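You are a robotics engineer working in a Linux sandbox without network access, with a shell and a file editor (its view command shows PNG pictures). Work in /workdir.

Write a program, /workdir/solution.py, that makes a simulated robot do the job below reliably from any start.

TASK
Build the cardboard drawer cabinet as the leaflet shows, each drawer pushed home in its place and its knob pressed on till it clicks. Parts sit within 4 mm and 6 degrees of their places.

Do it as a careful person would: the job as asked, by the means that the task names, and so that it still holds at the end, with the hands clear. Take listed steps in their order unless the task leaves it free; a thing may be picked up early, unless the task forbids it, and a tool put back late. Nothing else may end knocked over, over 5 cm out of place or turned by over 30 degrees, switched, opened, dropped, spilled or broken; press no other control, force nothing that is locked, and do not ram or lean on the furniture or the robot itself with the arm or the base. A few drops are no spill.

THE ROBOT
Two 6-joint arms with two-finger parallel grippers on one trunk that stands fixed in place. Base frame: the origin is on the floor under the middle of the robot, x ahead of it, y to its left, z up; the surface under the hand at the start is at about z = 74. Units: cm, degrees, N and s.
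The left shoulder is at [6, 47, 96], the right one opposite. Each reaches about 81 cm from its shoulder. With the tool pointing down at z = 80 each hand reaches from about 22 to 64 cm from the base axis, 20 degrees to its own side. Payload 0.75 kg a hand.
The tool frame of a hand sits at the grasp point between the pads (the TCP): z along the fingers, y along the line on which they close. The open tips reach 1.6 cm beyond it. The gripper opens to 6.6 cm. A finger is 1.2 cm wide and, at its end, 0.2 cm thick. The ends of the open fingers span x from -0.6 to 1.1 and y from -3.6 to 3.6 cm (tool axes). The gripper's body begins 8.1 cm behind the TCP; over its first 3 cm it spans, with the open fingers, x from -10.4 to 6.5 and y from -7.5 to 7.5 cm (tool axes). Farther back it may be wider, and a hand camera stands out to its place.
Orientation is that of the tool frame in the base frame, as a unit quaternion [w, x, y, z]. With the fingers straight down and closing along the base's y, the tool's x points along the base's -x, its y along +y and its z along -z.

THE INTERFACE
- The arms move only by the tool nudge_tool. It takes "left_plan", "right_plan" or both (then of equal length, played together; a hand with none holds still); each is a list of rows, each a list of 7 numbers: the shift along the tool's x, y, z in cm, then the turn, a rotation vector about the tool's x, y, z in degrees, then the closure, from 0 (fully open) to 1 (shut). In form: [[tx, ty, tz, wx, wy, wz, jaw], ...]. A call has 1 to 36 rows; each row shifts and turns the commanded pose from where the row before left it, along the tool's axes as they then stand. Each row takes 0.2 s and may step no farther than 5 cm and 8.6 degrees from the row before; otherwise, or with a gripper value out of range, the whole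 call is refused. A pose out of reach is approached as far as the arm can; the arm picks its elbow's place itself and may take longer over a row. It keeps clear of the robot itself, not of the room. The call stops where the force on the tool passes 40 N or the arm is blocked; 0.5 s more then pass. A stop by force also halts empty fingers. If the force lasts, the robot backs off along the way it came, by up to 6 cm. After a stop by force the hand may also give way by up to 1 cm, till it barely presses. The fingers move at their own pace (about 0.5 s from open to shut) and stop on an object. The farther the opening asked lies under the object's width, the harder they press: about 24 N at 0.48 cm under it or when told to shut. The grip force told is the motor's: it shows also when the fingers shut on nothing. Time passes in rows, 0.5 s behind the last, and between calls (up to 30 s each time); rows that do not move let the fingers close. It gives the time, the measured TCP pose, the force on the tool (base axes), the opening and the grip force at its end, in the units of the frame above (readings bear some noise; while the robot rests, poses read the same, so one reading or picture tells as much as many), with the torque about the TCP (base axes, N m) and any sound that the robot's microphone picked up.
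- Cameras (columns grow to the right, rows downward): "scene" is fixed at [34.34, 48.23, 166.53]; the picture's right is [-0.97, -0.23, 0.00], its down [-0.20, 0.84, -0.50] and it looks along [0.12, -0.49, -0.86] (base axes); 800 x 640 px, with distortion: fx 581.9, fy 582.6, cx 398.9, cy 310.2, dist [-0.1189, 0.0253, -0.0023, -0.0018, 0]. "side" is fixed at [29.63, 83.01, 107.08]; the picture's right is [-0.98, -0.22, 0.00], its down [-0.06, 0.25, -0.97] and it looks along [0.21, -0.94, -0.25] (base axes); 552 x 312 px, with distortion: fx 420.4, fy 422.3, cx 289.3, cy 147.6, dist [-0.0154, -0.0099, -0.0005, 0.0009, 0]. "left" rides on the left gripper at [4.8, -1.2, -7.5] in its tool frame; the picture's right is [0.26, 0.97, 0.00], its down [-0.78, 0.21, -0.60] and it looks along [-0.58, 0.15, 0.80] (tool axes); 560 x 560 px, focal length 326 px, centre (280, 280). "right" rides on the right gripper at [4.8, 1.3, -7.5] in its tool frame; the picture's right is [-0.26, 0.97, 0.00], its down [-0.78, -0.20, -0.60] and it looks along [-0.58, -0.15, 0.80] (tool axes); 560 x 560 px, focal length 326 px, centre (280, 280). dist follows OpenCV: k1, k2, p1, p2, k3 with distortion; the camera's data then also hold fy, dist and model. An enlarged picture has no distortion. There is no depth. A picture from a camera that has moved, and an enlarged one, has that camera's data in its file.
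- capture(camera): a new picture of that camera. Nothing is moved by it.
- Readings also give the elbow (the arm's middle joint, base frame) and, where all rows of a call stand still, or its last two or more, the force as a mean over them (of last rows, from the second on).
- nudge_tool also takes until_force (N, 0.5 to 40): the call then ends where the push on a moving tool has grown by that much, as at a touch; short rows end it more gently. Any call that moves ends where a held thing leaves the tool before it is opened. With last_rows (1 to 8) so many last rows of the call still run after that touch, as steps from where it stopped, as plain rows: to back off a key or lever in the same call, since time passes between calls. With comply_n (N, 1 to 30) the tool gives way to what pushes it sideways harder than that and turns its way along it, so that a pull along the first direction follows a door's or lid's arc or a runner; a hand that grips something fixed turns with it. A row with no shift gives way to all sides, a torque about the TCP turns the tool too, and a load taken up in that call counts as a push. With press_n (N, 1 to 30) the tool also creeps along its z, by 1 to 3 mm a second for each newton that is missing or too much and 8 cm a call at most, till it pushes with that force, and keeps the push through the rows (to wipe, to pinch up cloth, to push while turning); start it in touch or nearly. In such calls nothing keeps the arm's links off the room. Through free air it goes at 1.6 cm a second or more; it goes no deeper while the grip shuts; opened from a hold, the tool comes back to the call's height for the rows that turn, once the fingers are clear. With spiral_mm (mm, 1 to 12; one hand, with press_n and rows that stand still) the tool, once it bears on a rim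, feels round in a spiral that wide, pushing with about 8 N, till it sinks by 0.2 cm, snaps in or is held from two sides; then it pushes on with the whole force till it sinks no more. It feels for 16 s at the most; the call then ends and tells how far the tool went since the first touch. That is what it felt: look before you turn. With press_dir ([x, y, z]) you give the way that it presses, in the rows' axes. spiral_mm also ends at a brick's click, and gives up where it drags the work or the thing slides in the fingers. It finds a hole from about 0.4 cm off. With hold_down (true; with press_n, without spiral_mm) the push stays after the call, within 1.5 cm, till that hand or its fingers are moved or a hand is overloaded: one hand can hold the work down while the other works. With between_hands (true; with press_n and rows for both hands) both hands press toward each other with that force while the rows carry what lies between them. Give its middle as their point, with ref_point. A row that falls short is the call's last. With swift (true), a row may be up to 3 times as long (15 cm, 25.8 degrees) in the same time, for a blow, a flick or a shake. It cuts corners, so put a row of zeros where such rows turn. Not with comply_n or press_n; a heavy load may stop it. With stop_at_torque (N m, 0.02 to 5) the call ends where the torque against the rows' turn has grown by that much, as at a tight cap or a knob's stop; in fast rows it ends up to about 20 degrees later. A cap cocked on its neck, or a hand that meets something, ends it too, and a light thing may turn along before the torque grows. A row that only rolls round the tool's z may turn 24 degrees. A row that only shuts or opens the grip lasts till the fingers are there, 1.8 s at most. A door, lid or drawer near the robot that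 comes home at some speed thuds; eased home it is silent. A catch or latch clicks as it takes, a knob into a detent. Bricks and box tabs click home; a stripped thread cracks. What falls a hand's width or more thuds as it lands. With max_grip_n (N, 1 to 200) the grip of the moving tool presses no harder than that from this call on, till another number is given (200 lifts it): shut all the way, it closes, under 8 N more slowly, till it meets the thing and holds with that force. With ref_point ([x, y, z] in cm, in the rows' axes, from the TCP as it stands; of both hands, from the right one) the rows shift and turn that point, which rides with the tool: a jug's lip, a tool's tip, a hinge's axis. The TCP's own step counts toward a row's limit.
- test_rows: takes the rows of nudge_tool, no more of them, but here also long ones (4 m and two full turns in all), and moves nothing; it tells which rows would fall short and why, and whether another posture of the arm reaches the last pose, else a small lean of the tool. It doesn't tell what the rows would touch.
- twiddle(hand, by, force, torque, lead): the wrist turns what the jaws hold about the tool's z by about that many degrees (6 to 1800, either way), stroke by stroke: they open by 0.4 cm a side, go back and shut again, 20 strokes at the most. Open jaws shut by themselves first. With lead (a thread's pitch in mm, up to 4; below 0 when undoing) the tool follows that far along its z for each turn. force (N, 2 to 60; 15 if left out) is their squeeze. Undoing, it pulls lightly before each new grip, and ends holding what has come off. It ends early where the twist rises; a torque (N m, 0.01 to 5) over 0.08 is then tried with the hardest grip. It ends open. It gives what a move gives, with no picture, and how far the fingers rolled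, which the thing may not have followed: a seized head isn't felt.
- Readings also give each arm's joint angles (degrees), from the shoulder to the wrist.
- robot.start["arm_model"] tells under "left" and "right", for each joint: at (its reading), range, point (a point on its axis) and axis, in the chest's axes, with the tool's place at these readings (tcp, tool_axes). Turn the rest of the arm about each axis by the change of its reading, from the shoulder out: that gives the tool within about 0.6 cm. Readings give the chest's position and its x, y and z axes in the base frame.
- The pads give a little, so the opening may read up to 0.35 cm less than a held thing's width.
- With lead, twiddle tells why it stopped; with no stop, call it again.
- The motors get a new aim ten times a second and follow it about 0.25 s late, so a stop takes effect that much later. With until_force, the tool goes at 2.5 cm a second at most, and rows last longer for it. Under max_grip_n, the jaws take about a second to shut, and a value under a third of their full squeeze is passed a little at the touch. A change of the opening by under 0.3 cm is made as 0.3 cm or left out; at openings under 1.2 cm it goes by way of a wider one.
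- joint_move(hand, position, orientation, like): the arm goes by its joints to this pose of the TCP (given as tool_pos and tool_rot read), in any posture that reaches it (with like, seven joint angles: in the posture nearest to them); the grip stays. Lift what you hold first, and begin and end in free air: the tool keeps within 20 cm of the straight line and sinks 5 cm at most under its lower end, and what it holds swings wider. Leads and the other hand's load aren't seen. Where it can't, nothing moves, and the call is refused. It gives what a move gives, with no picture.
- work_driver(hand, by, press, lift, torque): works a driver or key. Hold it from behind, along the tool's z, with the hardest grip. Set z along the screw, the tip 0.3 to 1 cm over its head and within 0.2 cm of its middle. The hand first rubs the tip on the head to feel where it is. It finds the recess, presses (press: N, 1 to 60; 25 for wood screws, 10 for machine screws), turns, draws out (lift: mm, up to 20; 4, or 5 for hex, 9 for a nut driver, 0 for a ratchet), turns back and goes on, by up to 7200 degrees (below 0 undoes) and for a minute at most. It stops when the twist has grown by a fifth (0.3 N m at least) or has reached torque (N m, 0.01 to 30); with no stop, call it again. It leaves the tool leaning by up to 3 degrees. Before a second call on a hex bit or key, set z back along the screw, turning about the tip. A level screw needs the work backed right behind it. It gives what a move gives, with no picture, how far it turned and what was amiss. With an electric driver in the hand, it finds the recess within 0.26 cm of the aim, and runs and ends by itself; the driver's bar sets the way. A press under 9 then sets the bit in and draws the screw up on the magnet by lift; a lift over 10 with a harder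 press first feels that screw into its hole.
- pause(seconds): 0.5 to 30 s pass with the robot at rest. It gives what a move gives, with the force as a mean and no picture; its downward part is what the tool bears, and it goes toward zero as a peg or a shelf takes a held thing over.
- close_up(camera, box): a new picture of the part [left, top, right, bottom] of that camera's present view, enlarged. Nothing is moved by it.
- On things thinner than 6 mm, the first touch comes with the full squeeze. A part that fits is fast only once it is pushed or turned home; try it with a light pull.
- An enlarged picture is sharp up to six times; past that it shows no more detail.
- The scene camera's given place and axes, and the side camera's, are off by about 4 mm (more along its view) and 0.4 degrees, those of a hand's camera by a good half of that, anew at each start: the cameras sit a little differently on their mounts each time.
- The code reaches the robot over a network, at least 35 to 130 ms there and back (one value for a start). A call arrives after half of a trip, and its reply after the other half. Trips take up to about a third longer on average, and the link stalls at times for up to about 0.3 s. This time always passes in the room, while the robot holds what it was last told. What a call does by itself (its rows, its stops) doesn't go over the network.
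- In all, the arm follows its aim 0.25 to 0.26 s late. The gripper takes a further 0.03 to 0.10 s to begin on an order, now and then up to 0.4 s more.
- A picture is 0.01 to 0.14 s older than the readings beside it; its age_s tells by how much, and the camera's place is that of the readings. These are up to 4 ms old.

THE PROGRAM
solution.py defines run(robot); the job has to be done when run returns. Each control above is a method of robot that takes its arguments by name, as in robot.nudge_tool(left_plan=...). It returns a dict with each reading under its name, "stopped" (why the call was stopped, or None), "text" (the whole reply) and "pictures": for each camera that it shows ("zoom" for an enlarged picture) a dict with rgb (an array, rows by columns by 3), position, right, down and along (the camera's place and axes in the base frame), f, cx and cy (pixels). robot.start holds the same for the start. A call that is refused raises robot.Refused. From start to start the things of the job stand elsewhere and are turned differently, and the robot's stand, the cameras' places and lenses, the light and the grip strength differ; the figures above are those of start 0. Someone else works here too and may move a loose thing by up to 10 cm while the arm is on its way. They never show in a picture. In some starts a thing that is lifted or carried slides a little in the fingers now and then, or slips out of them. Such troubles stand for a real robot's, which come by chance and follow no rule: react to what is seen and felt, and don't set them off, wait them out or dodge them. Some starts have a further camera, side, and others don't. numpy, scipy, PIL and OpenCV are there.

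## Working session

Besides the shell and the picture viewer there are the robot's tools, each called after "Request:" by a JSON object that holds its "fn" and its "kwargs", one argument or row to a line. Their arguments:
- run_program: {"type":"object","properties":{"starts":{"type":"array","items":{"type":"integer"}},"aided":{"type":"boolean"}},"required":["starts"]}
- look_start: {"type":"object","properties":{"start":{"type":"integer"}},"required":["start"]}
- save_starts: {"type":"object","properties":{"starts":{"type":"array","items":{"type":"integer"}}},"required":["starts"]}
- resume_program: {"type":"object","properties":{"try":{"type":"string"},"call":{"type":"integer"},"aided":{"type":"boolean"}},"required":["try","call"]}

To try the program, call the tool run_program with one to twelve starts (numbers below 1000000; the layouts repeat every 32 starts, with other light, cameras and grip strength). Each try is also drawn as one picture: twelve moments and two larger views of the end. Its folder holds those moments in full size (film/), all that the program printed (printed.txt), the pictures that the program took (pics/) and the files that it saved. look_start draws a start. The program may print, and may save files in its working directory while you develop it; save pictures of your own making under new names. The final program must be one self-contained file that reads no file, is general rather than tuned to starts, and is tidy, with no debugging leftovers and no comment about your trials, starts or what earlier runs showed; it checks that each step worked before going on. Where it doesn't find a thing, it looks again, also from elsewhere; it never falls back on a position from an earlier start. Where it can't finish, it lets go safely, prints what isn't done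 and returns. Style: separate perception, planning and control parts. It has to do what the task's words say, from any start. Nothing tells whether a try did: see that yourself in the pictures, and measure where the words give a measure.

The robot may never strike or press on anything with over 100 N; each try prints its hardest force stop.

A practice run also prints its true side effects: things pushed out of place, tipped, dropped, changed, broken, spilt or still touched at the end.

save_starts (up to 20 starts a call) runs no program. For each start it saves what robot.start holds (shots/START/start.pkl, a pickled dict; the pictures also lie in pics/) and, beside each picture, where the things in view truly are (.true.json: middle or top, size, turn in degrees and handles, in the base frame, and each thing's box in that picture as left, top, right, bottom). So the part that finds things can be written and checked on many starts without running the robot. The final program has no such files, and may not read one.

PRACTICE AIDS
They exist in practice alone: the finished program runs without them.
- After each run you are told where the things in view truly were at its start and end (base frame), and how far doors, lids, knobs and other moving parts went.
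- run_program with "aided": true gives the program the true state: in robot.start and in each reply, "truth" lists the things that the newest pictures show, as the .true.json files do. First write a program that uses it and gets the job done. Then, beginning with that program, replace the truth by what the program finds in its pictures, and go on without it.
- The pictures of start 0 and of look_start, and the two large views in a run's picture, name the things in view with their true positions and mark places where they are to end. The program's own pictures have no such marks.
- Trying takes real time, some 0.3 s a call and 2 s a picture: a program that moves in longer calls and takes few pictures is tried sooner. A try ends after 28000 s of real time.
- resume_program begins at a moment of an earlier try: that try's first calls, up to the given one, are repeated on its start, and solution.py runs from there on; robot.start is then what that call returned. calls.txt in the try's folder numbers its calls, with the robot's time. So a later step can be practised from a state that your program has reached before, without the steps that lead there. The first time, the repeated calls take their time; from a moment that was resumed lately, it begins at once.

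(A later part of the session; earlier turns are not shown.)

```bash
cd /workdir; cat src/j_scout.py; sed -n 1,80p src/h_control.py
```

```text
from i_motion import *  # dev

# =============================================================================
# Control, part 3: taking the cameras round to find the parts
# =============================================================================

SPOTS = np.array([(x, y, TRAY_TOP + 1) for x in (32, 46, 60) for y in range(-52, 50, 16)])


def shifting_leeway(thing):
    """How far a resting part may have been nudged; one in its holder hardly moves by itself."""
    if thing.slot:
        return resting_doubt(thing.kind, thing.pose, 0.5, 3, 0.3, 3)
    return resting_doubt(thing.kind, thing.pose, 1.0, 7, *((0.02, 0.1) if thing.kind is PLINTH else (0.3, 3)))


class Scout:
    def __init__(self, world, eyes, planner, motion):
        self.world, self.eyes, self.planner, self.motion = world, eyes, planner, motion

    def survey(self):
        """Finds the parts, and learns on them how the arms and cameras truly stand."""
        world, eyes = self.world, self.eyes
        self.clear_view()
        tiles = eyes.overview(["scene"], WORK_AREA)
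        world.table.take(tiles)
        eyes.look_for([model for model in self.sought() if model not in (WALL, BACK, KNOB)], tiles, WORK_AREA)
        if world.plinth is None:
            self.hunt(PLINTH)
        self.review(eyes.shots(eyes.fixed, [world.plinth]), [world.plinth])
        views = [view for hand in world.hands.values() for view in self.tour(hand)]
        for view in tiles:
            view.pose = world.cameras[view.camera].pose
        world.table = Table()
        world.table.take(tiles + views)
        for thing in world.loose():
            if thing.misses and thing is not world.plinth and not thing.slot:
                world.forget(thing)
        eyes.look_for(self.sought(), tiles + views, WORK_AREA)
        world.lost = [kind for kind in world.missing() if kind is not KNOB]

    def sought(self):
        """The models of what is missing. As long as no panel is known, they are looked for as they stand in their rack."""
        missing = self.world.missing()
        return [RACK] + [kind for kind in missing if kind not in (WALL, BACK)] if missing.count(WALL) + missing.count(BACK) == len(RACKED) else missing

    def tour(self, hand):
        """Views of all that lies on the hand's side of the table; while parts are missing, of all that is not bare there."""
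        world, views, visited = self.world, self.calibrate(hand), [self.world.plinth.middle]
        waiting = [thing for thing in world.loose() if thing is not world.plinth and self.nearer_hand(thing.middle) is hand]
        while waiting:
            visited.append(np.mean([thing.middle for thing in waiting if np.linalg.norm(thing.middle - waiting[0].middle) < 17], axis=0))
            waiting = [thing for thing in waiting[1:] if np.linalg.norm(thing.middle - visited[-1]) > 12]
            views += self.visit(visited[-1])
        for spot in SPOTS if set(world.missing()) - {KNOB} or any(thing.misses for thing in world.loose()) else ():
            covered = not world.table.is_bare(spot + np.mgrid[-4:4:3j, -4:4:3j, 0:0:1j].reshape(3, -1).T).mean() > 0.6
            if covered and self.nearer_hand(spot) is hand and np.linalg.norm(spot - visited, axis=1).min() > 12:
                visited.append(spot)
                views += self.visit(spot)
        self.motion.park(hand)
        return views

    def clear_view(self):
        for hand in self.world.hands.values():
            self.motion.park(hand)

    def nearer_hand(self, point):
        return self.world.hands["left" if point[1] > 0 else "right"]

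    def calibrate(self, hand):
        """Looks at the plinth from three sides."""
        plinth, views = self.world.plinth, []
        toward = heading(hand.arm.kinematics.shoulder - plinth.middle)
        for distance, azimuths, elevations in ((26, (-20, 0, 20), (50, 60)), (19, (50, 70), (45, 60)), (22, (-50, -70), (45, 60))):
            angles = self.planner.viewpoint(hand, plinth.middle, distance, [toward + a for a in azimuths], elevations)
            if angles is not None:
                self.motion.go(hand, angles)
                views.append(self.eyes.shoot(hand.side))
                self.review(views[-1:], [plinth])
        return views

    def visit(self, spot):
        """The view (if there is one) of a spot from an empty hand; what is known to lie there is checked."""
        first = self.nearer_hand(spot)
        for hand in (first, self.planner.other(first)):
            angles = self.planner.viewpoint(hand, spot, 27, elevations=(50, 65, 80)) if hand.load is None else None
            if angles is not None:
                self.motion.go(hand, angles, FULL_OPENING)
                views = [self.eyes.shoot(hand.side)]
                self.review(views, self.around(spot, 18))
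                return views
        return []

    def around(self, point, radius):
        """The loose parts near a point, the nearest first."""
        gaps = {thing: np.linalg.norm(thing.middle - point) - 0.5 * thing.shape.radius for thing in self.world.loose()}
        return sorted((thing for thing in gaps if gaps[thing] < radius), key=gaps.get)

    def review(self, views, things):
        """Measures resting parts and counts how often in a row each was not there."""
        for thing in things:
            found = self.eyes.measure(views, thing, shifting_leeway(thing))
            thing.misses = 0 if found else thing.misses + (found is not None)

    def make_sure(self):
        """Takes another look at parts that were not where they were believed to be, and searches for those that are gone."""
        world = self.world
        if world.plinth.misses and world.plinth.loose:
            self.find_cabinet()
        if any(thing.misses and thing.slot for thing in world.loose()):
            self.find_rack()
        for thing in world.loose():
            if (thing.misses or thing.fumbles > 1) and thing is not world.plinth:
                self.visit(thing.middle)
                if max(thing.misses - bool(thing.slot), thing.fumbles) > 1:
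                    world.forget(thing)
        while world.lost:
            if (kind := world.lost.pop()) in world.missing():
                self.hunt(kind)

    def find_cabinet(self):
        plinth = self.world.plinth
        self.clear_view()
        area = np.clip(plinth.middle[:2] + [[-24], [24]], *WORK_AREA)
        self.eyes.find_cabinet(self.eyes.overview(["scene"], area), area)
        self.review(self.eyes.shots(self.eyes.fixed, [plinth]), [plinth])
        self.visit(plinth.middle)
        if plinth.misses:
            raise Setback("the cabinet is nowhere to be seen")

    def find_rack(self):
        """Looks for the rack anew, for its tray may have been moved."""
        panels = [thing for thing in self.world.loose() if thing.slot]
        middle = np.mean([panel.middle for panel in panels], axis=0)
        self.clear_view()
        area = np.clip(middle[:2] + [[-18], [18]], *WORK_AREA)
        tiles = self.eyes.overview(["scene"], area)
        misses = [min(panel.misses, 1) for panel in panels]
        views = self.visit(middle)
        self.eyes.find_rack(panels, tiles + views, area)
        for panel, count in zip(panels, misses):
            panel.misses = count

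    def hunt(self, kind):
        """Searches for a missing part: first near where it was last seen, from afar and then with the hands' cameras."""
        world, eyes = self.world, self.eyes
        wanted = world.missing().count(kind)
        near = apply(world.last_seen[kind], kind.shape.middle) if kind in world.last_seen else None

        def found(views, area):
            eyes.look_for([RACK] if RACK in self.sought() and kind in (WALL, BACK) else [kind] * (wanted if kind is KNOB else 1), views, area)
            return world.missing().count(kind) < wanted

        self.clear_view()
        for area in [WORK_AREA] if near is None else [np.clip(near[:2] + [[-16], [16]], *WORK_AREA), WORK_AREA]:
            tiles = eyes.overview(["scene"], area)
            self.review(tiles, world.loose())
            if found(tiles, area):
                return
        for spot in sorted(SPOTS, key=lambda spot: np.linalg.norm(spot - (SPOTS.mean(0) if near is None else near))):
            views = self.visit(spot)
            if views and found(views + tiles, np.clip(spot[:2] + [[-14], [14]], *WORK_AREA)):
                return
        world.phantoms.clear()
        raise Setback(f"the {kind.name} is nowhere to be seen")
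from g2_site import *  # dev

# =============================================================================
# Control, part 1: driving one arm along joint paths
# =============================================================================

ROW_SHIFT, ROW_TURN, ROW_JOINT = 4.4, 7.6 * DEG, 11 * DEG
ROW_UNITS = np.array([1, 1, 1, DEG, DEG, DEG])
STIFFNESS = np.array([70, 265, 200, 30, 110, 10]) * 100  # of the joints, in N cm a radian
MOST_LEAD, LEAST_BEND = 6 * DEG, 2.5 * DEG
LEAST_STRETCH = 24.0  # with the wrist nearer to the waist's axis, the joints' lag says little of their friction


def read_pose(reply, side):
    w, x, y, z = reply[side + "_tool_rot"]
    return pose(reply[side + "_tool_pos"], Rotation.from_quat([x, y, z, w]).as_matrix())


def read_shortfall(reply):
    """The number of the row that was out of reach, and by how many cm; None if there was none."""
    text = reply.get("text", "")
    told = re.search(r"row (\d+):.*short by (\d+\.?\d*) cm", text)
    return None if "out of reach" not in text else (int(told[1]), float(told[2])) if told else (1, math.inf)


def gauge(point=FINGERTIP, span=6.0, along=(0, 0, 0)):
    """Weighs a step of the tool by how far it moves a point and what lies within the span round it; a shift along a direction counts less."""
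    weights = np.diag([1, 1, 1, span, span, span])
    weights[:3, :3] -= 0.65 * np.outer(along, along)
    return weights @ step_map(shift(*point))


class Friction:
    """Learns for each joint how far its command has to lead it: a bias, plus a gap in the direction of travel."""

    def __init__(self):
        self.state = np.array([[0, -0.3, 0.1, 0, -0.2, 0], [0.1, 0.7, 0.4, 0.2, 0.25, 0.35]]).T * DEG
        self.doubt = np.array([np.diag([0.3, 0.12]) ** 2 * DEG**2] * 6)

    def lead(self, sense):
        return self.state[:, 0] + sense * self.state[:, 1]

    def travel(self, angle):
        self.doubt[:, 0, 0] += min(0.012 * angle, 0.4 * DEG) ** 2 + (0.02 * DEG) ** 2
        self.doubt[:, 1, 1] += min(0.002 * angle, 0.05 * DEG) ** 2

    def upset(self):
        """Allows for a change of load."""
        self.doubt[:, 0, 0] += (0.4 * DEG) ** 2

    def learn(self, joint, sense, lead):
        h = np.array([1, sense])
        gain = self.doubt[joint] @ h / (h @ self.doubt[joint] @ h + (0.03 * DEG) ** 2)
        self.state[joint] += gain * (lead - h @ self.state[joint])
        self.state[joint] = np.clip(self.state[joint], (-2.2 * DEG, 0.02 * DEG), (2.2 * DEG, 1.1 * DEG))
        self.doubt[joint] -= np.outer(gain, h @ self.doubt[joint])


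class Link:
    """Passes calls on to the robot, keeps the arms' readings up to date, and counts the snaps that the microphone picks up."""

    def __init__(self, robot):
        self.robot, self.snaps, self.read_at = robot, 0, time.process_time()
        self.arms = {side: Arm(self, side) for side in ("left", "right")}

    def call(self, control, **arguments):
        reply = getattr(self.robot, control)(**arguments)
        self.snaps += any("heard" in line and ("snap" in line or "click" in line) for line in reply.get("text", "").splitlines())
        if "left_tool_pos" in reply:
            self.read_at = time.process_time()
            for arm in self.arms.values():
                arm.take(reply)
        return reply

    def refresh(self):
        """Takes new readings if the last are some seconds old, for the arms creep at rest."""
        if abs(time.process_time() - self.read_at) > 1.5:
            self.call("pause", seconds=0.5)
```

View /workdir/runs/037_start104/film.png

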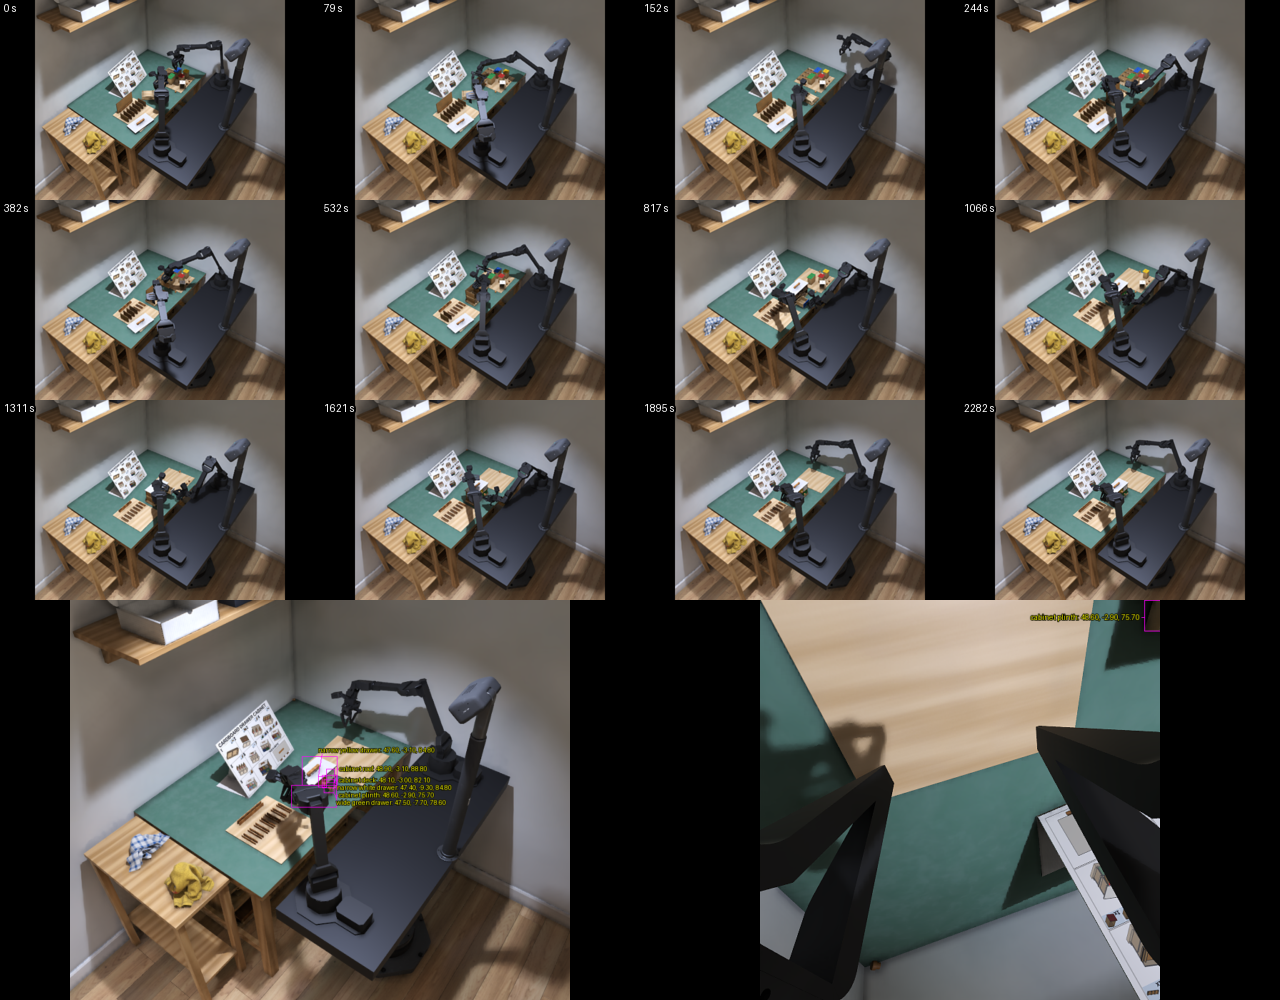

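```bash
cd /workdir; for p in "104 1094" "101 1109" "98 1538"; do set -- $p; echo "== $1"; grep -n -B14 -A2 -E "^ *(c)?$2\b" runs/037_start$1/moves.txt | cut -c1-230 | tail -18; done; head -3 runs/037_start104/moves.txt; ls runs/037_start104 | head -30
```

```text
== 104
537-1073 right n 4 q [ 71.   56.4  73.1 -81.4  56.7 121.6] dq [-0.  -0.   0.  -0.1  0.  -0.3] lead [-2.5 -1.2 -0.1 -0.8 -0.1  0.9] at [40.6  2.7 79.6] F [-4.9, 0.1, -3.2]
538-1074 right n 4 q [ 70.9  56.3  73.1 -81.6  56.8 121.9] dq [-0.1 -0.  -0.  -0.2  0.   0.2] lead [-3.2 -1.2 -0.1 -0.9 -0.1  0.7] at [40.7  2.7 79.7] F [-9.4, -3.5, -2.4]
539-1075 right n 4 q [ 70.9  56.4  72.9 -81.5  56.5 121.9] dq [ 0.   0.1 -0.2  0.1 -0.2 -0. ] lead [-0.2 -0.6  0.5 -0.1 -0.3  0.5] at [40.7  2.9 79.7] F [-0.4, 1.9, -0.7]
540-1076 left n 4 q [-48.3  38.3  64.   -0.2  61.  -59. ] dq [ 0.  -0.1 -0.1  0.2  0.2 -0. ] lead [ 0.1 -0.7  0.2  0.2 -0.2  0.2] at [44.8  3.4 90.3] F [-2.9, 2.4, -0.6]
541-1077 left n 7 q [-48.3  33.5  63.2   0.   66.7 -59.9] dq [-0.  -4.8 -0.7  0.2  5.7 -0.9] lead [ 0.2 -1.9  1.  -0.1 -0.3  0.2] at [43.9  4.4 95. ] F [5.9, -6.4, -0.9]
542-1078 right n 1 q [ 70.9  56.4  73.  -81.6  56.5 122.1] dq [-0.  -0.   0.  -0.1 -0.   0.2] lead [-0.2 -0.6  0.5  0.  -0.3  0.3] at [40.7  2.9 79.7] F [-0.1, 0.6, 0.6]
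543-1079 right n 7 q [ 75.6  51.6  78.8 -79.4  59.8 123.3] dq [ 4.7 -4.8  5.8  2.2  3.3  1.2] lead [ 0.1 -1.7  0.8  0.2 -0.2  0.9] at [36.3  2.8 81.6] F [3.8, 7.5, -5.0]
544-1084 right n 50 q [   9.3   42.7   87.8   52.5   57.6 -115.4] dq [ -66.3   -8.9    9.   131.9   -2.2 -238.7] lead [-0.5  0.5  0.2  0.  -0.3 -0.4] at [ 52.3 -25.9  79.8] F [0.1, -0.4, 3.0]
545-1086 right n 5 q [  11.7   45.    87.2   54.    54.9 -116.7] dq [ 2.3  2.4 -0.5  1.5 -2.7 -1.2] lead [-0.4  0.4 -0.2  0.5 -0.4 -0.8] at [ 52. -24.  78.] F [-4.6, -1.8, 2.2]
546-1087 right n 2 q [  11.3   45.1   87.1   54.6   55.  -116.9] dq [-0.4  0.1 -0.1  0.6  0.1 -0.2] lead [-0.5  0.3 -0.1  0.3 -0.5 -0.6] at [ 52.3 -24.2  78.1] F [-3.8, -1.1, 1.7]
547-1089 right n 5 q [  13.1   47.7   85.9   56.1   53.2 -118.3] dq [ 1.9  2.6 -1.2  1.6 -1.8 -1.4] lead [-0.3  0.6 -0.7 -0.1 -0.1 -0.2] at [ 52.2 -22.6  76.3] F [-5.4, -1.0, 1.7]
548-1090 right n 2 q [  13.3   48.3   85.1   55.5   53.7 -118. ] dq [ 0.2  0.5 -0.8 -0.7  0.5  0.4] lead [-0.3  0.3 -0.4 -0.2 -0.1  0. ] at [ 52.1 -22.5  76.2] F [-6.3, -1.5, 1.2]
549-1091 right n 1 q [  13.3   48.3   85.    55.4   53.8 -118. ] dq [ 0.   0.  -0.1 -0.   0.1 -0. ] lead [-0.3  0.3 -0.3 -0.2 -0.2  0. ] at [ 52.2 -22.4  76.2] F [-5.9, -0.8, 2.8]
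550-1092 right n 7 q [  13.3   44.1   85.5   53.2   55.9 -113.8] dq [ 0.  -4.1  0.5 -2.3  2.1  4.2] lead [-0.3 -1.3  0.2 -0.1 -0.1 -0.3] at [ 52.2 -22.4  79.4] F [3.5, 0.5, -3.9]
551:1094 right n 31 q [ 64.   19.4  95.4 -34.4  65.6 -78.4] dq [ 50.7 -24.7   9.9 -87.6   9.7  35.4] lead [-0. -0.  0.  0. -0.  0.] at [ 34.5 -11.9  92.6] F [-0.3, 0.1, 0.0]
552-1095 left n 13 q [-45.2 -39.  115.8   0.1  80.9  -0.2] dq [  3.1 -71.7  52.2   0.1  14.   59.8] lead [ 0.4 -0.5  0.1 -0.1  0.4  0.6] at [ 21.9  31.  111.5] F [1.6, -3.0, 1.4]
553-1096 right n 26 q [  4.1 -38.6 115.4  -0.8  81.3  -1.2] dq [-60.  -58.   20.   33.6  15.7  77.2] lead [ 1.1 -0.3  0.1 -1.1  0.1  1.4] at [ 28.6 -45.7 111.5] F [3.1, 0.2, 2.4]
== 101
524-1081 right n 2 q [ 69.7  39.7 112.6  73.9 -71.5 -29.9] dq [ 0.   0.1  0.8 -0.2  0.   0.6] lead [ 0.   0.9  0.2  0.2 -0.  -0.2] at [ 38.8 -10.8  85.5] F [-0.4, 0.4, 1.9]
525-1082 right n 2 q [ 69.7  39.9 112.1  74.3 -71.7 -30.6] dq [ 0.   0.2 -0.5  0.5 -0.2 -0.7] lead [-0.1  0.8 -0.1 -0.4 -0.3  0.8] at [ 38.9 -10.8  85.6] F [-1.0, -3.8, 3.2]
526-1085 right n 2 q [ 68.   40.2 111.7  72.3 -71.1 -30.5] dq [-1.7  0.3 -0.3 -2.   0.5  0.1] lead [ 0.   0.8 -0.4 -0.1  0.1  0.2] at [ 40.  -11.   85.6] F [-1.6, -3.2, 2.7]
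527-1086 right n 2 q [ 68.   40.3 111.3  72.4 -71.2 -30.7] dq [ 0.   0.1 -0.5  0.  -0.1 -0.2] lead [-0.   0.6 -0.2 -0.2  0.2  0.4] at [ 40.1 -10.8  85.7] F [-2.3, -4.4, 2.0]
528-1087 right n 5 q [ 66.7  40.6 110.3  71.6 -70.4 -31.1] dq [-1.3  0.3 -1.  -0.8  0.8 -0.3] lead [-0.1  0.6 -0.1 -0.5  0.4  0.3] at [ 41.  -10.8  85.7] F [-2.4, -4.6, 2.8]
529-1090 right n 2 q [ 66.5  40.7 110.   71.4 -70.3 -31.2] dq [-0.2  0.1 -0.2 -0.2  0.1 -0.1] lead [ 0.   0.7 -0.2 -0.1  0.1  0.4] at [ 41.2 -10.8  85.7] F [-1.4, -3.6, 2.8]
530-1093 right n 7 q [ 73.4  37.6 114.1  77.2 -73.9 -30.5] dq [ 6.9 -3.1  4.1  5.8 -3.6  0.7] lead [ 0.3 -0.8  0.6  0.  -0.2  0.6] at [ 36.4 -10.5  86.8] F [1.7, 4.1, -4.8]
531-1099 right n 54 q [30.5 43.3 78.4 -3.6 88.4 -4.9] dq [-43.    5.7 -35.7 -80.8 162.4  25.6] lead [-0.3  0.6 -0.4 -0.2  0.1  0.5] at [ 41.5 -27.6  80.7] F [-5.9, -4.3, 0.8]
532-1101 right n 5 q [30.1 43.8 81.1 -3.6 84.5 -4.9] dq [-0.4  0.6  2.7  0.  -3.9 -0. ] lead [-0.3  0.5  0.7 -0.5 -0.5  0.3] at [ 41.2 -28.1  79. ] F [0.8, 0.0, 1.2]
533-1102 right n 2 q [30.  43.9 82.1 -3.6 84.1 -5. ] dq [-0.1  0.   1.  -0.  -0.4 -0.1] lead [-0.2  0.5  0.4 -0.5 -0.1  0.3] at [ 40.8 -28.4  78.6] F [-0.7, -0.2, 0.9]
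534-1103 right n 2 q [30.  43.7 81.5 -3.7 84.2 -5. ] dq [-0.  -0.1 -0.6 -0.   0.1  0. ] lead [-0.2 -1.2  0.  -0.5 -0.3  0.2] at [ 41.1 -28.2  78.9] F [0.2, 0.2, -3.7]
535-1105 right n 5 q [29.8 44.2 85.8 -3.6 79.7 -4.8] dq [-0.2  0.4  4.4  0.1 -4.6  0.2] lead [-0.1  0.5  0.5 -0.7 -0.3  0.3] at [ 39.9 -29.   76.7] F [1.7, -0.5, 1.9]
536-1106 right n 1 q [29.8 44.2 86.  -3.6 79.5 -4.8] dq [-0.   0.   0.1 -0.  -0.2 -0. ] lead [-0.1  0.5  0.4 -0.7 -0.2  0.3] at [ 39.9 -29.   76.7] F [0.1, 0.9, 1.5]
537-1107 right n 7 q [29.8 39.9 86.  -3.6 83.9 -5. ] dq [ 0.  -4.3  0.  -0.   4.4 -0.2] lead [-0.2 -1.1 -0.  -0.4 -0.2  0.3] at [ 39.8 -29.1  80.3] F [1.8, -0.2, -3.3]
538:1109 right n 42 q [ 20.9   6.7 118.7  48.6 -15.2 -22.7] dq [ -8.9 -33.2  32.7  52.3 -99.1 -17.7] lead [-0.   0.   0.  -0.2 -0.   0.2] at [ 55.6 -32.2  99.4] F [0.3, -0.7, 2.1]
539-1110 left n 26 q [ 51.7 -39.2 115.   -2.9  82.3   3. ] dq [114.  -70.3  57.   -9.5  19.6  66.2] lead [-0.  -0.6  0.3 -0.   0.2 -0.2] at [ 20.6  63.8 111.9] F [1.3, 1.1, 1.8]
540-1111 right n 13 q [  5.1 -39.4 117.1  -1.9  81.   -2.8] dq [-15.9 -46.1  -1.6 -51.6  96.4  20.9] lead [ 0.3  0.3 -1.  -0.6  0.5  0.3] at [ 28.1 -45.7 110.8] F [1.0, 1.0, -3.3]
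== 98
799-1518 right n 4 q [ 70.3  51.2  79.7 -83.3  72.7  93.9] dq [-0.1 -0.   0.  -0.1 -0.  -0.2] lead [-3.2 -2.2 -0.8 -0.8  0.5 -0.1] at [41.6 -3.7 84.9] F [-6.2, 3.9, -6.8]
800-1519 right n 4 q [ 70.2  51.2  79.7 -83.4  72.4  93.9] dq [-0.1 -0.   0.  -0.1 -0.2 -0.1] lead [-3.8 -2.2 -0.9 -0.9  0.7 -0.1] at [41.7 -3.6 84.9] F [-6.3, 5.5, -8.7]
801-1520 right n 4 q [ 70.2  51.2  79.9 -83.5  72.5  93.9] dq [ 0.1  0.   0.1 -0.1  0.   0. ] lead [-0.1 -1.5 -0.1 -0.3  0.1  0.2] at [41.7 -3.6 84.8] F [1.2, 6.0, -3.9]
802-1521 left n 4 q [-44.8  45.4  52.3 -14.1  69.3 -18.2] dq [ 0.1  0.1 -0.7 -0.2  0.2 -0.1] lead [-0.1 -1.  -0.5 -0.   0.6 -0. ] at [45.3  1.6 89.9] F [2.7, -2.6, 0.9]
803-1522 left n 7 q [-43.8  41.4  51.6 -13.9  74.7 -18.4] dq [ 1.  -4.1 -0.6  0.2  5.4 -0.1] lead [ 0.1 -1.9 -0.9  0.   0.9  0.1] at [45.1  3.2 94. ] F [8.0, -8.2, -0.2]
804-1523 right n 1 q [ 70.1  51.1  80.2 -83.6  72.4  94. ] dq [-0.2 -0.   0.1 -0.1  0.  -0. ] lead [ 0.  -1.4 -0.5 -0.3  0.2  0.2] at [41.7 -3.8 84.8] F [1.8, 5.8, -2.8]
805-1524 right n 7 q [ 75.8  48.1  83.5 -80.1  76.6  94.8] dq [ 5.7 -2.9  3.3  3.4  4.3  0.8] lead [ 0.  -2.1 -0.1 -0.3  0.1  0.1] at [36.8 -3.2 86.1] F [2.1, 5.8, -3.6]
806-1528 right n 28 q [  5.9  19.7 115.1  -0.8  59.9 -12.3] dq [ -69.9  -28.4   31.6   79.3  -16.7 -107. ] lead [-0.2 -0.7  0.6  0.  -0.2  0.4] at [ 37.8 -44.   81.8] F [1.2, 0.1, 2.5]
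807-1530 right n 5 q [  5.3  21.9 118.1  -0.4  54.4 -12.2] dq [-0.6  2.2  2.9  0.5 -5.5  0.1] lead [-0.1 -0.4 -0.2 -0.1  0.4  0.3] at [ 37.  -44.2  79.3] F [1.3, 0.9, 3.0]
808-1531 right n 2 q [  5.2  22.3 117.   -0.4  55.4 -12.1] dq [-0.1  0.4 -1.   0.   1.   0.1] lead [ 0.  -0.5 -0.5 -0.1  0.2  0.3] at [ 37.3 -44.3  79.4] F [-4.2, -1.3, 0.7]
809-1533 right n 5 q [  5.1  25.2 118.5  -0.9  51.1 -11.9] dq [-0.1  2.8  1.5 -0.5 -4.2  0.2] lead [ 0.  -0.3  0.3 -0.1 -0.4 -0. ] at [ 36.8 -44.5  77.1] F [1.7, 1.1, 2.6]
810-1534 right n 2 q [  5.1  25.2 119.   -1.2  50.3 -11.7] dq [-0.   0.1  0.4 -0.3 -0.8  0.2] lead [ 0.1 -0.4  0.3  0.2 -0.3  0.1] at [ 36.7 -44.6  76.9] F [1.2, 0.3, 1.8]
811-1535 right n 1 q [  5.   25.3 119.2  -1.1  50.  -11.9] dq [-0.1  0.   0.2  0.1 -0.3 -0.2] lead [ 0.2 -0.4  0.1  0.1  0.   0.3] at [ 36.6 -44.6  76.9] F [1.7, -0.4, 2.2]
812-1536 right n 7 q [  5.   19.3 119.1  -0.9  55.1 -11.9] dq [-0.1 -5.9 -0.1  0.2  5.2 -0. ] lead [ 0.1 -1.6 -0.5  0.3  0.4 -0.3] at [ 36.7 -44.6  80.5] F [-0.4, -0.7, -3.7]
813:1538 right n 27 q [ 24.    9.9 106.2  21.   46.3  -4.6] dq [ 19.1  -9.5 -12.9  21.9  -8.9   7.4] lead [ 0.  -0.1  0.1  0.1 -0.2 -0. ] at [ 44.6 -24.2  93.2] F [-2.2, -0.6, -0.6]
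814-1539 left n 21 q [ 28.9 -39.2 116.    2.5  82.7  -0.7] dq [ 72.6 -79.9  64.   16.3   8.1  17.5] lead [ 0.7 -0.3 -1.2 -0.3  0.9  1. ] at [ 24.7  58.3 111.2] F [2.3, 0.8, 1.5]
815-1540 right n 11 q [  2.8 -39.9 116.1   4.7  81.7  -5.7] dq [-21.3 -49.8  10.  -16.3  35.4  -1.1] lead [ 1.2  0.  -0.2 -0.8  0.7  1. ] at [ 27.9 -44.3 111.6] F [3.0, 0.8, 2.7]
1 left n 10 q [-44.5 -39.5 116.8  -0.1  81.3   0.4] dq [  8.6 -60.9  48.3   0.1  -9.6  53.2] lead [-0.4  0.5 -0.3  0.3  0.2 -0. ] at [ 21.7  31.5 110.9] F [1.8, -2.5, 3.5]
2 right n 10 q [  4.5 -38.9 116.2   0.8  81.9  -0.6] dq [-29.3 -50.1  30.4   0.8  -2.  -34.2] lead [ 0.4 -0.1  0.3 -0.7 -0.3  0.2] at [ 28.1 -45.  111. ] F [2.4, 0.0, 3.3]
9 right n 14 q [ 47.2  14.8 105.9   8.5  32.7  31.5] dq [ 42.7  53.6 -10.3   7.7 -49.2  32.1] lead [ 0.2  0.2 -0.2  0.6 -0.6 -0. ] at [ 37.7 -10.5  90.4] F [-3.2, -3.6, 1.3]
calls.txt
ck_back_82.pkl
ck_blue_drawer_542.pkl
ck_blue_knob_1014.pkl
ck_blue_knob_996.pkl
ck_deck_269.pkl
ck_find_parts_0.pkl
ck_green_drawer_634.pkl
ck_green_knob_1082.pkl
ck_green_knob_1094.pkl
ck_lower_wall_1_129.pkl
ck_lower_wall_2_166.pkl
ck_lower_wall_3_207.pkl
ck_push_blue_drawer_home_612.pkl
ck_push_green_drawer_home_711.pkl
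ck_push_red_drawer_home_786.pkl
ck_push_white_drawer_home_975.pkl
ck_push_yellow_drawer_home_865.pkl
ck_red_drawer_735.pkl
ck_red_knob_1149.pkl
ck_roof_478.pkl
ck_set_out_plinth_37.pkl
ck_straighten_cabinet_893.pkl
ck_upper_wall_1_310.pkl
ck_upper_wall_2_347.pkl
ck_upper_wall_3_384.pkl
ck_upper_wall_4_422.pkl
ck_white_drawer_924.pkl
ck_white_knob_1298.pkl
ck_white_knob_1346.pkl
```

```bash
cd /workdir; cat src/k_skills.py; sed -n 225,367p src/k2_fitting.py
```

```text
from j_scout import *  # dev

# =============================================================================
# Control, part 4: picking, handing over and putting down, by sight
# =============================================================================


@contextlib.contextmanager
def groping(thing):
    """If what is done within fails, all that is believed of the resting part is in doubt."""
    try:
        yield
    except Setback:
        thing.misses, thing.fumbles, thing.certain = 1, thing.fumbles + 1, not thing.kind.lookalikes
        raise


class Handling:
    def __init__(self, world, eyes, planner, motion, scout):
        self.world, self.eyes, self.planner, self.motion, self.scout = world, eyes, planner, motion, scout

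    def measure_load(self, hand, views):
        return self.eyes.measure(views, hand.load, grip_doubt(hand.load, 0.5, 9, 2))

    def study_load(self, hand, cameras=()):
        """Measures how the part now lies in the fingers, and makes sure that it is there."""
        thing = hand.load
        thing.loosen(grip_doubt(thing, 0.08, 1.0, 0.4))
        if self.measure_load(hand, self.eyes.shots([hand.side, *cameras], [thing])) or self.find_swung(hand):
            thing.misses = 0
            return
        thing.misses += 1
        hand.secure &= thing.misses < 2
        if hand.slack < EMPTY:
            self.world.forget(thing)
        raise Setback(f"the {thing.kind.name} is not to be seen in the {hand.side} hand")

    def find_swung(self, hand):
        """Looks for the load as it may have swung between the pads; returns whether it was found."""
        thing, belief = hand.load, self.world.belief
        views, believed, finds = self.eyes.shots([hand.side, *self.eyes.fixed], [thing]), belief.save(), {}
        for swing in (0, 25, -25, 50, -50, 75, -75):
            thing.local = pose(FINGERTIP) @ turn(Y, swing) @ pose(-FINGERTIP) @ thing.local
            if self.measure_load(hand, views):
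                finds[agreement(self.eyes.sight(view, thing) for view in views) - abs(swing) / 2000] = belief.save()
            belief.restore(believed)
        belief.restore(finds[max(finds)] if finds else believed)
        return bool(finds)

    def close_on(self, hand, thing, grasp):
        """Shuts the fingers on the part, which is the hand's load from then on."""
        self.motion.grip(hand, 0.0, max_grip_n=grasp.squeeze)
        met = hand.arm.opening
        if not min(grasp.width - 0.3, 0.94 * grasp.width - 0.2) < met < grasp.width + 0.3:
            self.motion.grip(hand, max(grasp.opening, min(met + 0.8, FULL_OPENING)))
            self.back_off(hand)
            raise Setback(f"the {hand.side} hand shut to {met:.1f} cm on the {thing.kind.name}")
        off = step_between(hand.pose, thing.pose @ grasp.pose)
        thing.reset(hand, moved(np.eye(4), off * [1, 0, 1, 0, 1, 0]) @ inverse(grasp.pose), np.zeros((6, 6)))
        thing.loosen(grip_doubt(thing, 0.15, 1.2))
        thing.slot, thing.fumbles, thing.give = None, 0, 0.0
        hand.load, hand.grasp, hand.slack, hand.secure = thing, grasp, max(met - 0.9, 0.4 * met), True
        if thing.kind not in self.world.missing():
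            self.world.last_seen.pop(thing.kind, None)
        hand.arm.friction.upset()

    def let_go(self, hand):
        hand.load = None
        self.motion.grip(hand, hand.grasp.opening)
        hand.arm.friction.upset()

    def back_off(self, hand, distance=HOVER):
        self.motion.glide(hand, hand.pose @ shift(z=-distance), free=False)

    def take_hold(self, thing, stroke):
        """Brings the hand to the grasp, looking again on the way, and shuts it. Returns the stroke as it has turned out."""
        hand, grasp, world = stroke.hand, stroke.grasp, self.world
        self.motion.make_room(stroke, apply(inverse(grasp.pose), thing.kind.points))
        self.motion.go(hand, stroke.angles[0], grasp.opening)
        for before, distance, within in ((HOVER - 0.1, 2.5, 0.15), (2.5, 0.0, 0.12)):
            neighbours = [other for other in self.scout.around(thing.middle, 8) if other is not thing]
            self.scout.review([self.eyes.shoot(hand.side)], [thing, *neighbours[:3]])
            shifted, turned = gap_between(stroke.part @ grasp.pose, thing.pose @ grasp.pose)
            stroke = next(picks(hand, thing.kind, thing.pose, world.obstacles([thing]), world.table, [grasp], thing.give + 0.05), None)
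            if thing.misses or stroke is None or shifted > 1.5 or turned > 15:
                thing.misses = max(thing.misses, 1)
                self.back_off(hand, HOVER - before)
                raise Setback(f"the {thing.kind.name} does not lie as it seemed to")
            with groping(thing):
                self.motion.reach(hand, thing.pose @ grasp.pose @ shift(z=-distance), within)
        with groping(thing):
            self.close_on(hand, thing, grasp)
        return stroke

    def pick(self, thing, stroke):
        hand, lift = stroke.hand, self.take_hold(thing, stroke).lift + 0.5 * (thing.kind is PLINTH) * Z
        self.motion.glide(hand, lifted(hand.pose, lift), pace=0.25)
        self.study_load(hand)

    def tow(self, thing, stroke, T):
        """Slides a part over the table to T."""
        hand, start = self.take_hold(thing, stroke).hand, thing.pose
        self.motion.glide(hand, lifted(hand.pose, (T - start)[:3, 3] * [1, 1, 0]), pace=0.15, free=False)
        self.motion.relax(hand)
        self.leave_on_table(hand, lifted(T, (thing.pose - T)[:3, 3] * [1, 1, 0]))

    def tell_direction(self, hand):
        """Shows a part that may be the wrong way round to the fixed cameras, till it is clear."""
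        self.motion.park(self.planner.other(hand))
        for camera in itertools.islice(itertools.cycle(self.eyes.fixed), min(2 + len(hand.load.kind.lookalikes), 5)):
            angles = None if hand.load.certain else self.planner.showing(hand, camera)
            if angles is not None:
                self.motion.go(hand, angles)
                self.study_load(hand, [camera])

    def hand_over(self, thing, giving, taking):
        giver, taker, grasp = giving.hand, taking.hand, taking.grasp
        self.motion.go(giver, giving.angles[1])
        self.study_load(giver, ["scene"])
        way = np.array([taker.arm.kinematics.nearest(thing.pose @ grasp.pose @ shift(z=-back), q) for back, q in zip((HOVER + 1, 0), taking.angles)])
        room = Room(self.world.obstacles([thing]), self.world.table)
        if not np.isfinite(strain(taker, way)).all() or room.clearance(arm_balls(taker, way, grasp.opening)).min() < 0.6:
            raise Setback(f"the {thing.kind.name} has moved in the fingers")
        self.motion.go(taker, way[0], grasp.opening)
        for distance, within in ((3.0, 0.15), (0.0, 0.1)):
            if not self.measure_load(giver, [self.eyes.shoot(taker.side)]):
                raise Setback(f"the {taker.side} hand does not see the {thing.kind.name}")
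            self.motion.reach(taker, thing.pose @ grasp.pose @ shift(z=-distance), within)
        self.close_on(taker, thing, grasp)
        self.let_go(giver)
        self.back_off(giver, HOVER + 1)
        self.study_load(taker, [giver.side])
        self.motion.park(giver)

    def put_down(self, thing, stroke):
        hand = stroke.hand
        self.motion.make_room(stroke, hand.load_points)
        self.motion.go(hand, stroke.angles[2])
        if thing.misses < 2:
            self.study_load(hand, self.eyes.fixed)
        T = stroke.part @ inverse(thing.local)
        self.motion.reach(hand, lifted(T, (0, 0, 1.2)), 0.2)
        self.motion.glide(hand, lifted(T, (0, 0, -0.25)), pace=0.1, free=False)
        self.leave_on_table(hand, stroke.part)

    def leave_on_table(self, hand, T):
        thing = hand.load
        self.let_go(hand)
        thing.reset(None, T, resting_doubt(thing.kind, T, 0.4, 2.5, 0.02, 0.1))
        self.back_off(hand)
        self.scout.review(self.eyes.shots([hand.side, "scene"], [thing]), [thing])

    def empty_hands(self, but=None):
        for hand in self.world.hands.values():
            if hand.load is not None and not (hand.load.kind is but and hand.secure):
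                self.set_aside(hand)

    def set_aside(self, hand):
        """Puts what the hand holds on a free piece of the table."""
        thing = hand.load
        step = self.planner.aside(thing.kind, hand, replace(hand.grasp, pose=inverse(thing.local)), self.world.obstacles([thing]))
        if step is None:
            raise Setback(f"there is nowhere to put the {thing.kind.name}")
        self.put_down(thing, step.strokes[0])

    def clear_way(self, thing, place, grasps=None):
        """Moves aside the loose parts that hinder the thing's way into its place."""
        for other in self.planner.hindrances(thing, place, grasps):
            self.empty_hands()
            stroke = self.planner.best_pick(other)
            if stroke is None:
                other.misses, other.give = other.misses + 1, min(other.give + 0.2, 0.6)
                raise Setback(f"the {other.kind.name} cannot be taken out of the way")
            self.pick(other, stroke)
            self.set_aside(stroke.hand)
        self.motion.glide(hand, lifted(T, -0.3 * Z), pace=0.1, free=False)
        try:
            with self.motion.pushing(hand, FINGERTIP) as push:
                if not all(push(-share * force * Z) for share in (0.4, 1.0)):
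                    raise Setback("the hand does not stay on the roof")
                yield
        finally:
            if hand.arm.adrift or presser.arm.adrift:
                hand.barred.append(stroke.angles[0])
            self.motion.glide(hand, lifted(hand.pose, 1.5 * Z), hand.arm.kinematics.tool(stroke.angles[0]), free=False)

    def withdraw(self, insertion):
        """Takes the part straight back out."""
        hand, inside = insertion.hand, (insertion.release - insertion.gate) @ insertion.way - insertion.short_of(insertion.release)
        self.motion.glide(hand, lifted(hand.pose, -(max(inside, 0) + 0.5) * insertion.direction), pace=0.15, free=False)

    def leave(self, insertion):
        insertion.thing.detach(insertion.host, np.zeros((6, 6)))
        self.let_go(insertion.hand)
        self.back_off(insertion.hand)

    def fit(self, thing, place, stroke):
        insertion = self.line_up(thing, place, stroke)
        hand, look, gate = insertion.hand, insertion.look, insertion.gate
        insert = {WALL: self.lower, BACK: self.lower, DECK: self.cover, ROOF: self.cover, KNOB: self.press}.get(thing.kind, self.slide)
        for _ in range(3):
            self.motion.glide(hand, insertion.tool_at(look), insertion.tool_at((look + gate) / 2))
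            try:
                if insert(insertion):
                    break
            except Setback:
                self.withdraw(insertion)
                raise
            self.withdraw(insertion)
            if self.world.racking() > MOST_RACKING:
                raise Setback(f"the {thing.kind.name} racks the cabinet")
        else:
            thing.certain = thing.kind not in (DECK, ROOF)
            raise Setback(f"the {thing.kind.name} does not go in")
        self.leave(insertion)
        self.inspect(thing, place, insertion.stroke.part, insertion.cameras)

    def inspect(self, thing, place, T, cameras):
        """Measures a part that was let go in the cabinet. It counts as built if it lies at T, or is a drawer on its way there."""
        world, host, middle = self.world, self.world.host_of(place), pose(thing.shape.middle)
        world.jostle([host])
        thing.reset(host, shift(y=((thing.local - T) @ middle)[1, 3]) @ T, carried(spread(0.12, 1.5), inverse(middle)))
        leeway = carried(spread(0.6, 7), inverse(middle))
        found = self.eyes.measure(self.look_at_work(cameras + self.eyes.fixed, thing, host), thing, leeway)
        off = np.abs([*((thing.local - T) @ middle)[:3, 3], gap_between(T, thing.local)[1]])
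        if thing.kind in SEATED and not (found and np.all(off < SEATED[thing.kind])):
            thing.detach(None, leeway / 9)
            thing.place, thing.misses, thing.certain = None, 0 if found else 1, thing.kind in (WALL, BACK, ROOF)
            raise Setback(f"the {place.name} does not sit in its place")
        thing.place, thing.firm = place, thing.kind in (WALL, KNOB)
        if thing.firm:
            thing.reset(host, T, np.zeros((6, 6)))
        world.rebuild()

    def push_home(self, drawer):
        """Pushes a drawer on its knob, or with a fingertip on either side of its peg, till it is home and no farther."""
        world, place, host, short = self.world, drawer.place, drawer.parent, max(-offset_of(drawer)[1], 0.6)
        pushing = replace(place, entries=[[(0, -short - 3.5, 1.0), (0, -short - 2, 0), (0, -short - 1, 0), (0, 0, 0)]])
        grasps = KNOB_PUSHES if world.firm_on(drawer) else PUSHES
        self.clear_way(drawer, pushing, grasps)
        options = [next(fittings(hand, pushing, host.pose, world.obstacles([drawer, *world.firm_on(drawer)]), world.table, grasps), None) for hand in world.hands.values()]
        stroke = min(filter(None, options), key=lambda stroke: stroke.cost + np.abs(stroke.angles[0] - stroke.hand.angles).max(), default=None)
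        if stroke is None:
            raise Setback(f"no hand can push the {place.name} home")
        hand = stroke.hand

        def tool_at(point):
            return host.pose @ pose(point) @ place.pose @ stroke.grasp.pose

        def still_out():
            if not self.eyes.measure(self.look_at_work(cameras, drawer, host), drawer, leeway_of(drawer)):
                raise Setback(f"the {place.name} is not to be seen")
            return protrusion(drawer)

        self.motion.go(hand, stroke.angles[0], stroke.grasp.opening)
        cameras = self.post_watcher(stroke, drawer, drawer.pose)
        for point in pushing.entries[0][1:3]:
            still_out()
            self.motion.reach(hand, tool_at(point), 0.12)
        T, landmarks, left = tool_at(-0.55 * Y), world.landmarks(), math.inf
        for _ in range(5):
            self.motion.glide(hand, T, pace=0.12, free=False)
            touched = (inverse(host.pose) @ hand.pose @ inverse(stroke.grasp.pose) - place.pose)[1, 3]
            drawer.local = shift(y=max(min(touched, 0) - offset_of(drawer)[1], 0)) @ drawer.local
            world.jostle([drawer])
            left, before = still_out(), left
            if left < 0.15 or before - 0.04 < left < HOME or self.has_given_way(landmarks):
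                break
            T = lifted(hand.pose, (left - 0.03) * host.pose[:3, 1])
        self.back_off(hand)
        self.inspect(drawer, place, place.pose, cameras)

    def straighten(self, roof):
        """Takes the roof by its handle and shifts it to its place, which also sets the back upright."""
        world, place = self.world, roof.place
        self.empty_hands()
        handles = [grasp for grasp in ROOF.grasps if grasp.pose[2, 3] > 2]
        stroke = cheapest(picks(hand, ROOF, roof.pose, world.obstacles([roof]), world.table, handles) for hand in world.hands.values())
        if stroke is None:
            raise Setback("no hand can take the roof's handle")
        hand, grasp = stroke.hand, stroke.grasp
        self.motion.go(hand, stroke.angles[0], grasp.opening)
        cameras = self.post_watcher(stroke, roof, roof.pose)
        for distance in (2.5, 0.0):
            self.look_at_work(cameras, roof)
            self.motion.reach(hand, roof.pose @ grasp.pose @ shift(z=-distance), 0.12)
        self.close_on(hand, roof, grasp)
        roof.place = None
        insertion = Insertion(roof, place, world.plinth, replace(stroke, part=place.pose, entry=place.entries[0]), cameras)
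        self.compare(hand, world.plinth, cameras, 0.1, 1.2)
        ease = 0.12 * Z
        for _ in range(4):
            self.advance(insertion, insertion.release + ease)
            miss = insertion.across(insertion.miss(insertion.release))
            if np.linalg.norm(miss) < 0.16:
                break
            ease = np.clip(ease + 0.8 * miss, -0.9, 0.9)
        self.motion.relax(hand)
        self.leave(insertion)
        self.inspect(roof, place, place.pose, cameras)

    def look_over(self):
        """Measures the frame and the drawers once more, from afar and from the front."""
        world, plinth = self.world, self.world.plinth
        drawers = [thing for thing in world.built() if thing.kind in DRAWERS.values()]
        unseen = world.frame() + drawers
        self.scout.clear_view()
        world.jostle(drawers)
        for hand in world.hands.values():
            toward = heading(-plinth.pose[:3, 1]) + (-50 if hand.side == "left" else 50)
            angles = self.planner.viewpoint(hand, apply(plinth.pose, (0, -3, 8)), 28, (toward - 15, toward, toward + 15), (30, 40, 50))
            cameras = [hand.side] if angles is not None and self.motion.try_to_go(hand, angles) else []
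            views = self.look_at_work(cameras + self.eyes.fixed, plinth, *world.frame())
            found = {thing: self.eyes.measure(views, thing, 2 * leeway_of(thing)) for thing in world.frame() + drawers}
            unseen = [thing for thing in unseen if found[thing] is False]
            self.motion.park(hand)
        if unseen:
            raise Setback(f"the {unseen[0].place.name} is not in its place")
```

```bash
cd /workdir; ls runs/037_start104/film | tail -5; ls runs/037_start104/pics | tail -4; grep -n "squeeze" src/b_parts.py src/g_planner.py | head; grep -n "KNOB" src/b_parts.py | head -20; for s in 104 101 98; do grep -E "^(1091|1094|1106|1109|1535|1538)\b" runs/037_start$s/calls.txt | cut -c1-200; done; grep -n -i "slip\|left the tool\|leaves" runs/037_start*/log.txt | cut -c1-260 | head -30; grep -n WORK_AREA src/*.py | head -2
```

```text
07_1066s.png
08_1311s.png
09_1621s.png
10_1895s.png
11_2282s.png
997_right.json
997_right.png
999_left.json
999_left.png
src/b_parts.py:70:    squeeze: float = 200.0
src/b_parts.py:73:def pinches(tip, closing, approach, tilts, width, cost=0.0, gap=0.9, rise=0.0, squeeze=200.0, by_corner=False):
src/b_parts.py:81:        grasps.append(Grasp(T, width, min(width + 2 * gap, FULL_OPENING), cost + (tilt / 60) ** 2, squeeze))
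src/b_parts.py:160:        grasps += [g for y in (0, 2.4) for g in pinches((-0.18, y, 0), Z, -X, (-15, 0, 15), height, 2 + 0.3 * y, rise=0.5, squeeze=GENTLY)]
src/b_parts.py:203:        grasps += pinches((s * (body - 1.6), 4.2, -0.4), Z, -s * X, range(-45, 46, 15), 4.4, 4.0, squeeze=GENTLY)
src/b_parts.py:206:            grasps += pinches(tip, X, approach, range(-45, 46, 15), 2 * body, 4.0, squeeze=GENTLY)
17:PEG_LENGTH, KNOB_LENGTH = 0.72, 1.9
213:    solids = [lathe([(0.625, 0), (0.625, 0.93)], ORANGE, 16), lathe([(0.88, 0.93), (0.88, 1.65), (0.8, 1.82), (0.625, KNOB_LENGTH)], ORANGE, 16)]
221:    grasps += pinches(KNOB_LENGTH / 2 * Z + 0.3 * X, Z, X, [0], KNOB_LENGTH, 3.0, gap=0.7)
225:PLINTH, DECK, ROOF, KNOB = plinth_kind(), deck_kind(), roof_kind(), knob_kind()
271:    knobs = [Place(colour + " knob", KNOB, turn(X, 90), [entry], host) for colour, host in zip(FRONTS, drawers)]
278:KNOB_PUSHES = pinches((0, -KNOB_LENGTH, 0), X, Y, range(-50, 51, 10), 0.0, gap=0, by_corner=True)
1091 1507.0 s nudge_tool
1094 1515.2 s nudge_tool
1106 1541.7 s nudge_tool
1109 1545.9 s nudge_tool
1091 1559.6 s capture
1094 1563.4 s capture
1106 1586.9 s nudge_tool
1109 1597.0 s nudge_tool
1091 1471.7 s capture
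1094 1474.7 s capture
1106 1493.8 s capture
1109 1499.4 s nudge_tool
1535 2080.5 s nudge_tool
1538 2086.9 s nudge_tool
runs/037_start101/log.txt:1144:   t=745 right STOP stopped in row 22 (right hand): the held thing left the tool; the commanded pose is now the measured one 
runs/037_start101/log.txt:1145:!! SETBACK the blue drawer has slipped out of the right hand t=745 call=530
runs/037_start101/log.txt:3413:   t=1597 right STOP stopped in row 28 (right hand): the held thing left the tool; the commanded pose is now the measured one heard: thud
runs/037_start101/log.txt:3414:!! SETBACK the knob has slipped out of the right hand t=1597 call=1109
runs/037_start104/log.txt:3374:   t=1515 right STOP stopped in row 21 (right hand): the held thing left the tool; the commanded pose is now the measured one heard: thud
runs/037_start104/log.txt:3375:!! SETBACK the knob has slipped out of the right hand t=1515 call=1094
runs/037_start98/log.txt:4003:   t=2087 right STOP stopped in row 11 (right hand): the held thing left the tool; the commanded pose is now the measured one heard: thud
runs/037_start98/log.txt:4004:!! SETBACK the knob has slipped out of the right hand t=2087 call=1538
src/e2_eyes.py:7:WORK_AREA = np.array([[19.0, -68.0], [71.0, 56.0]])
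src/j_scout.py:25:        tiles = eyes.overview(["scene"], WORK_AREA)
```

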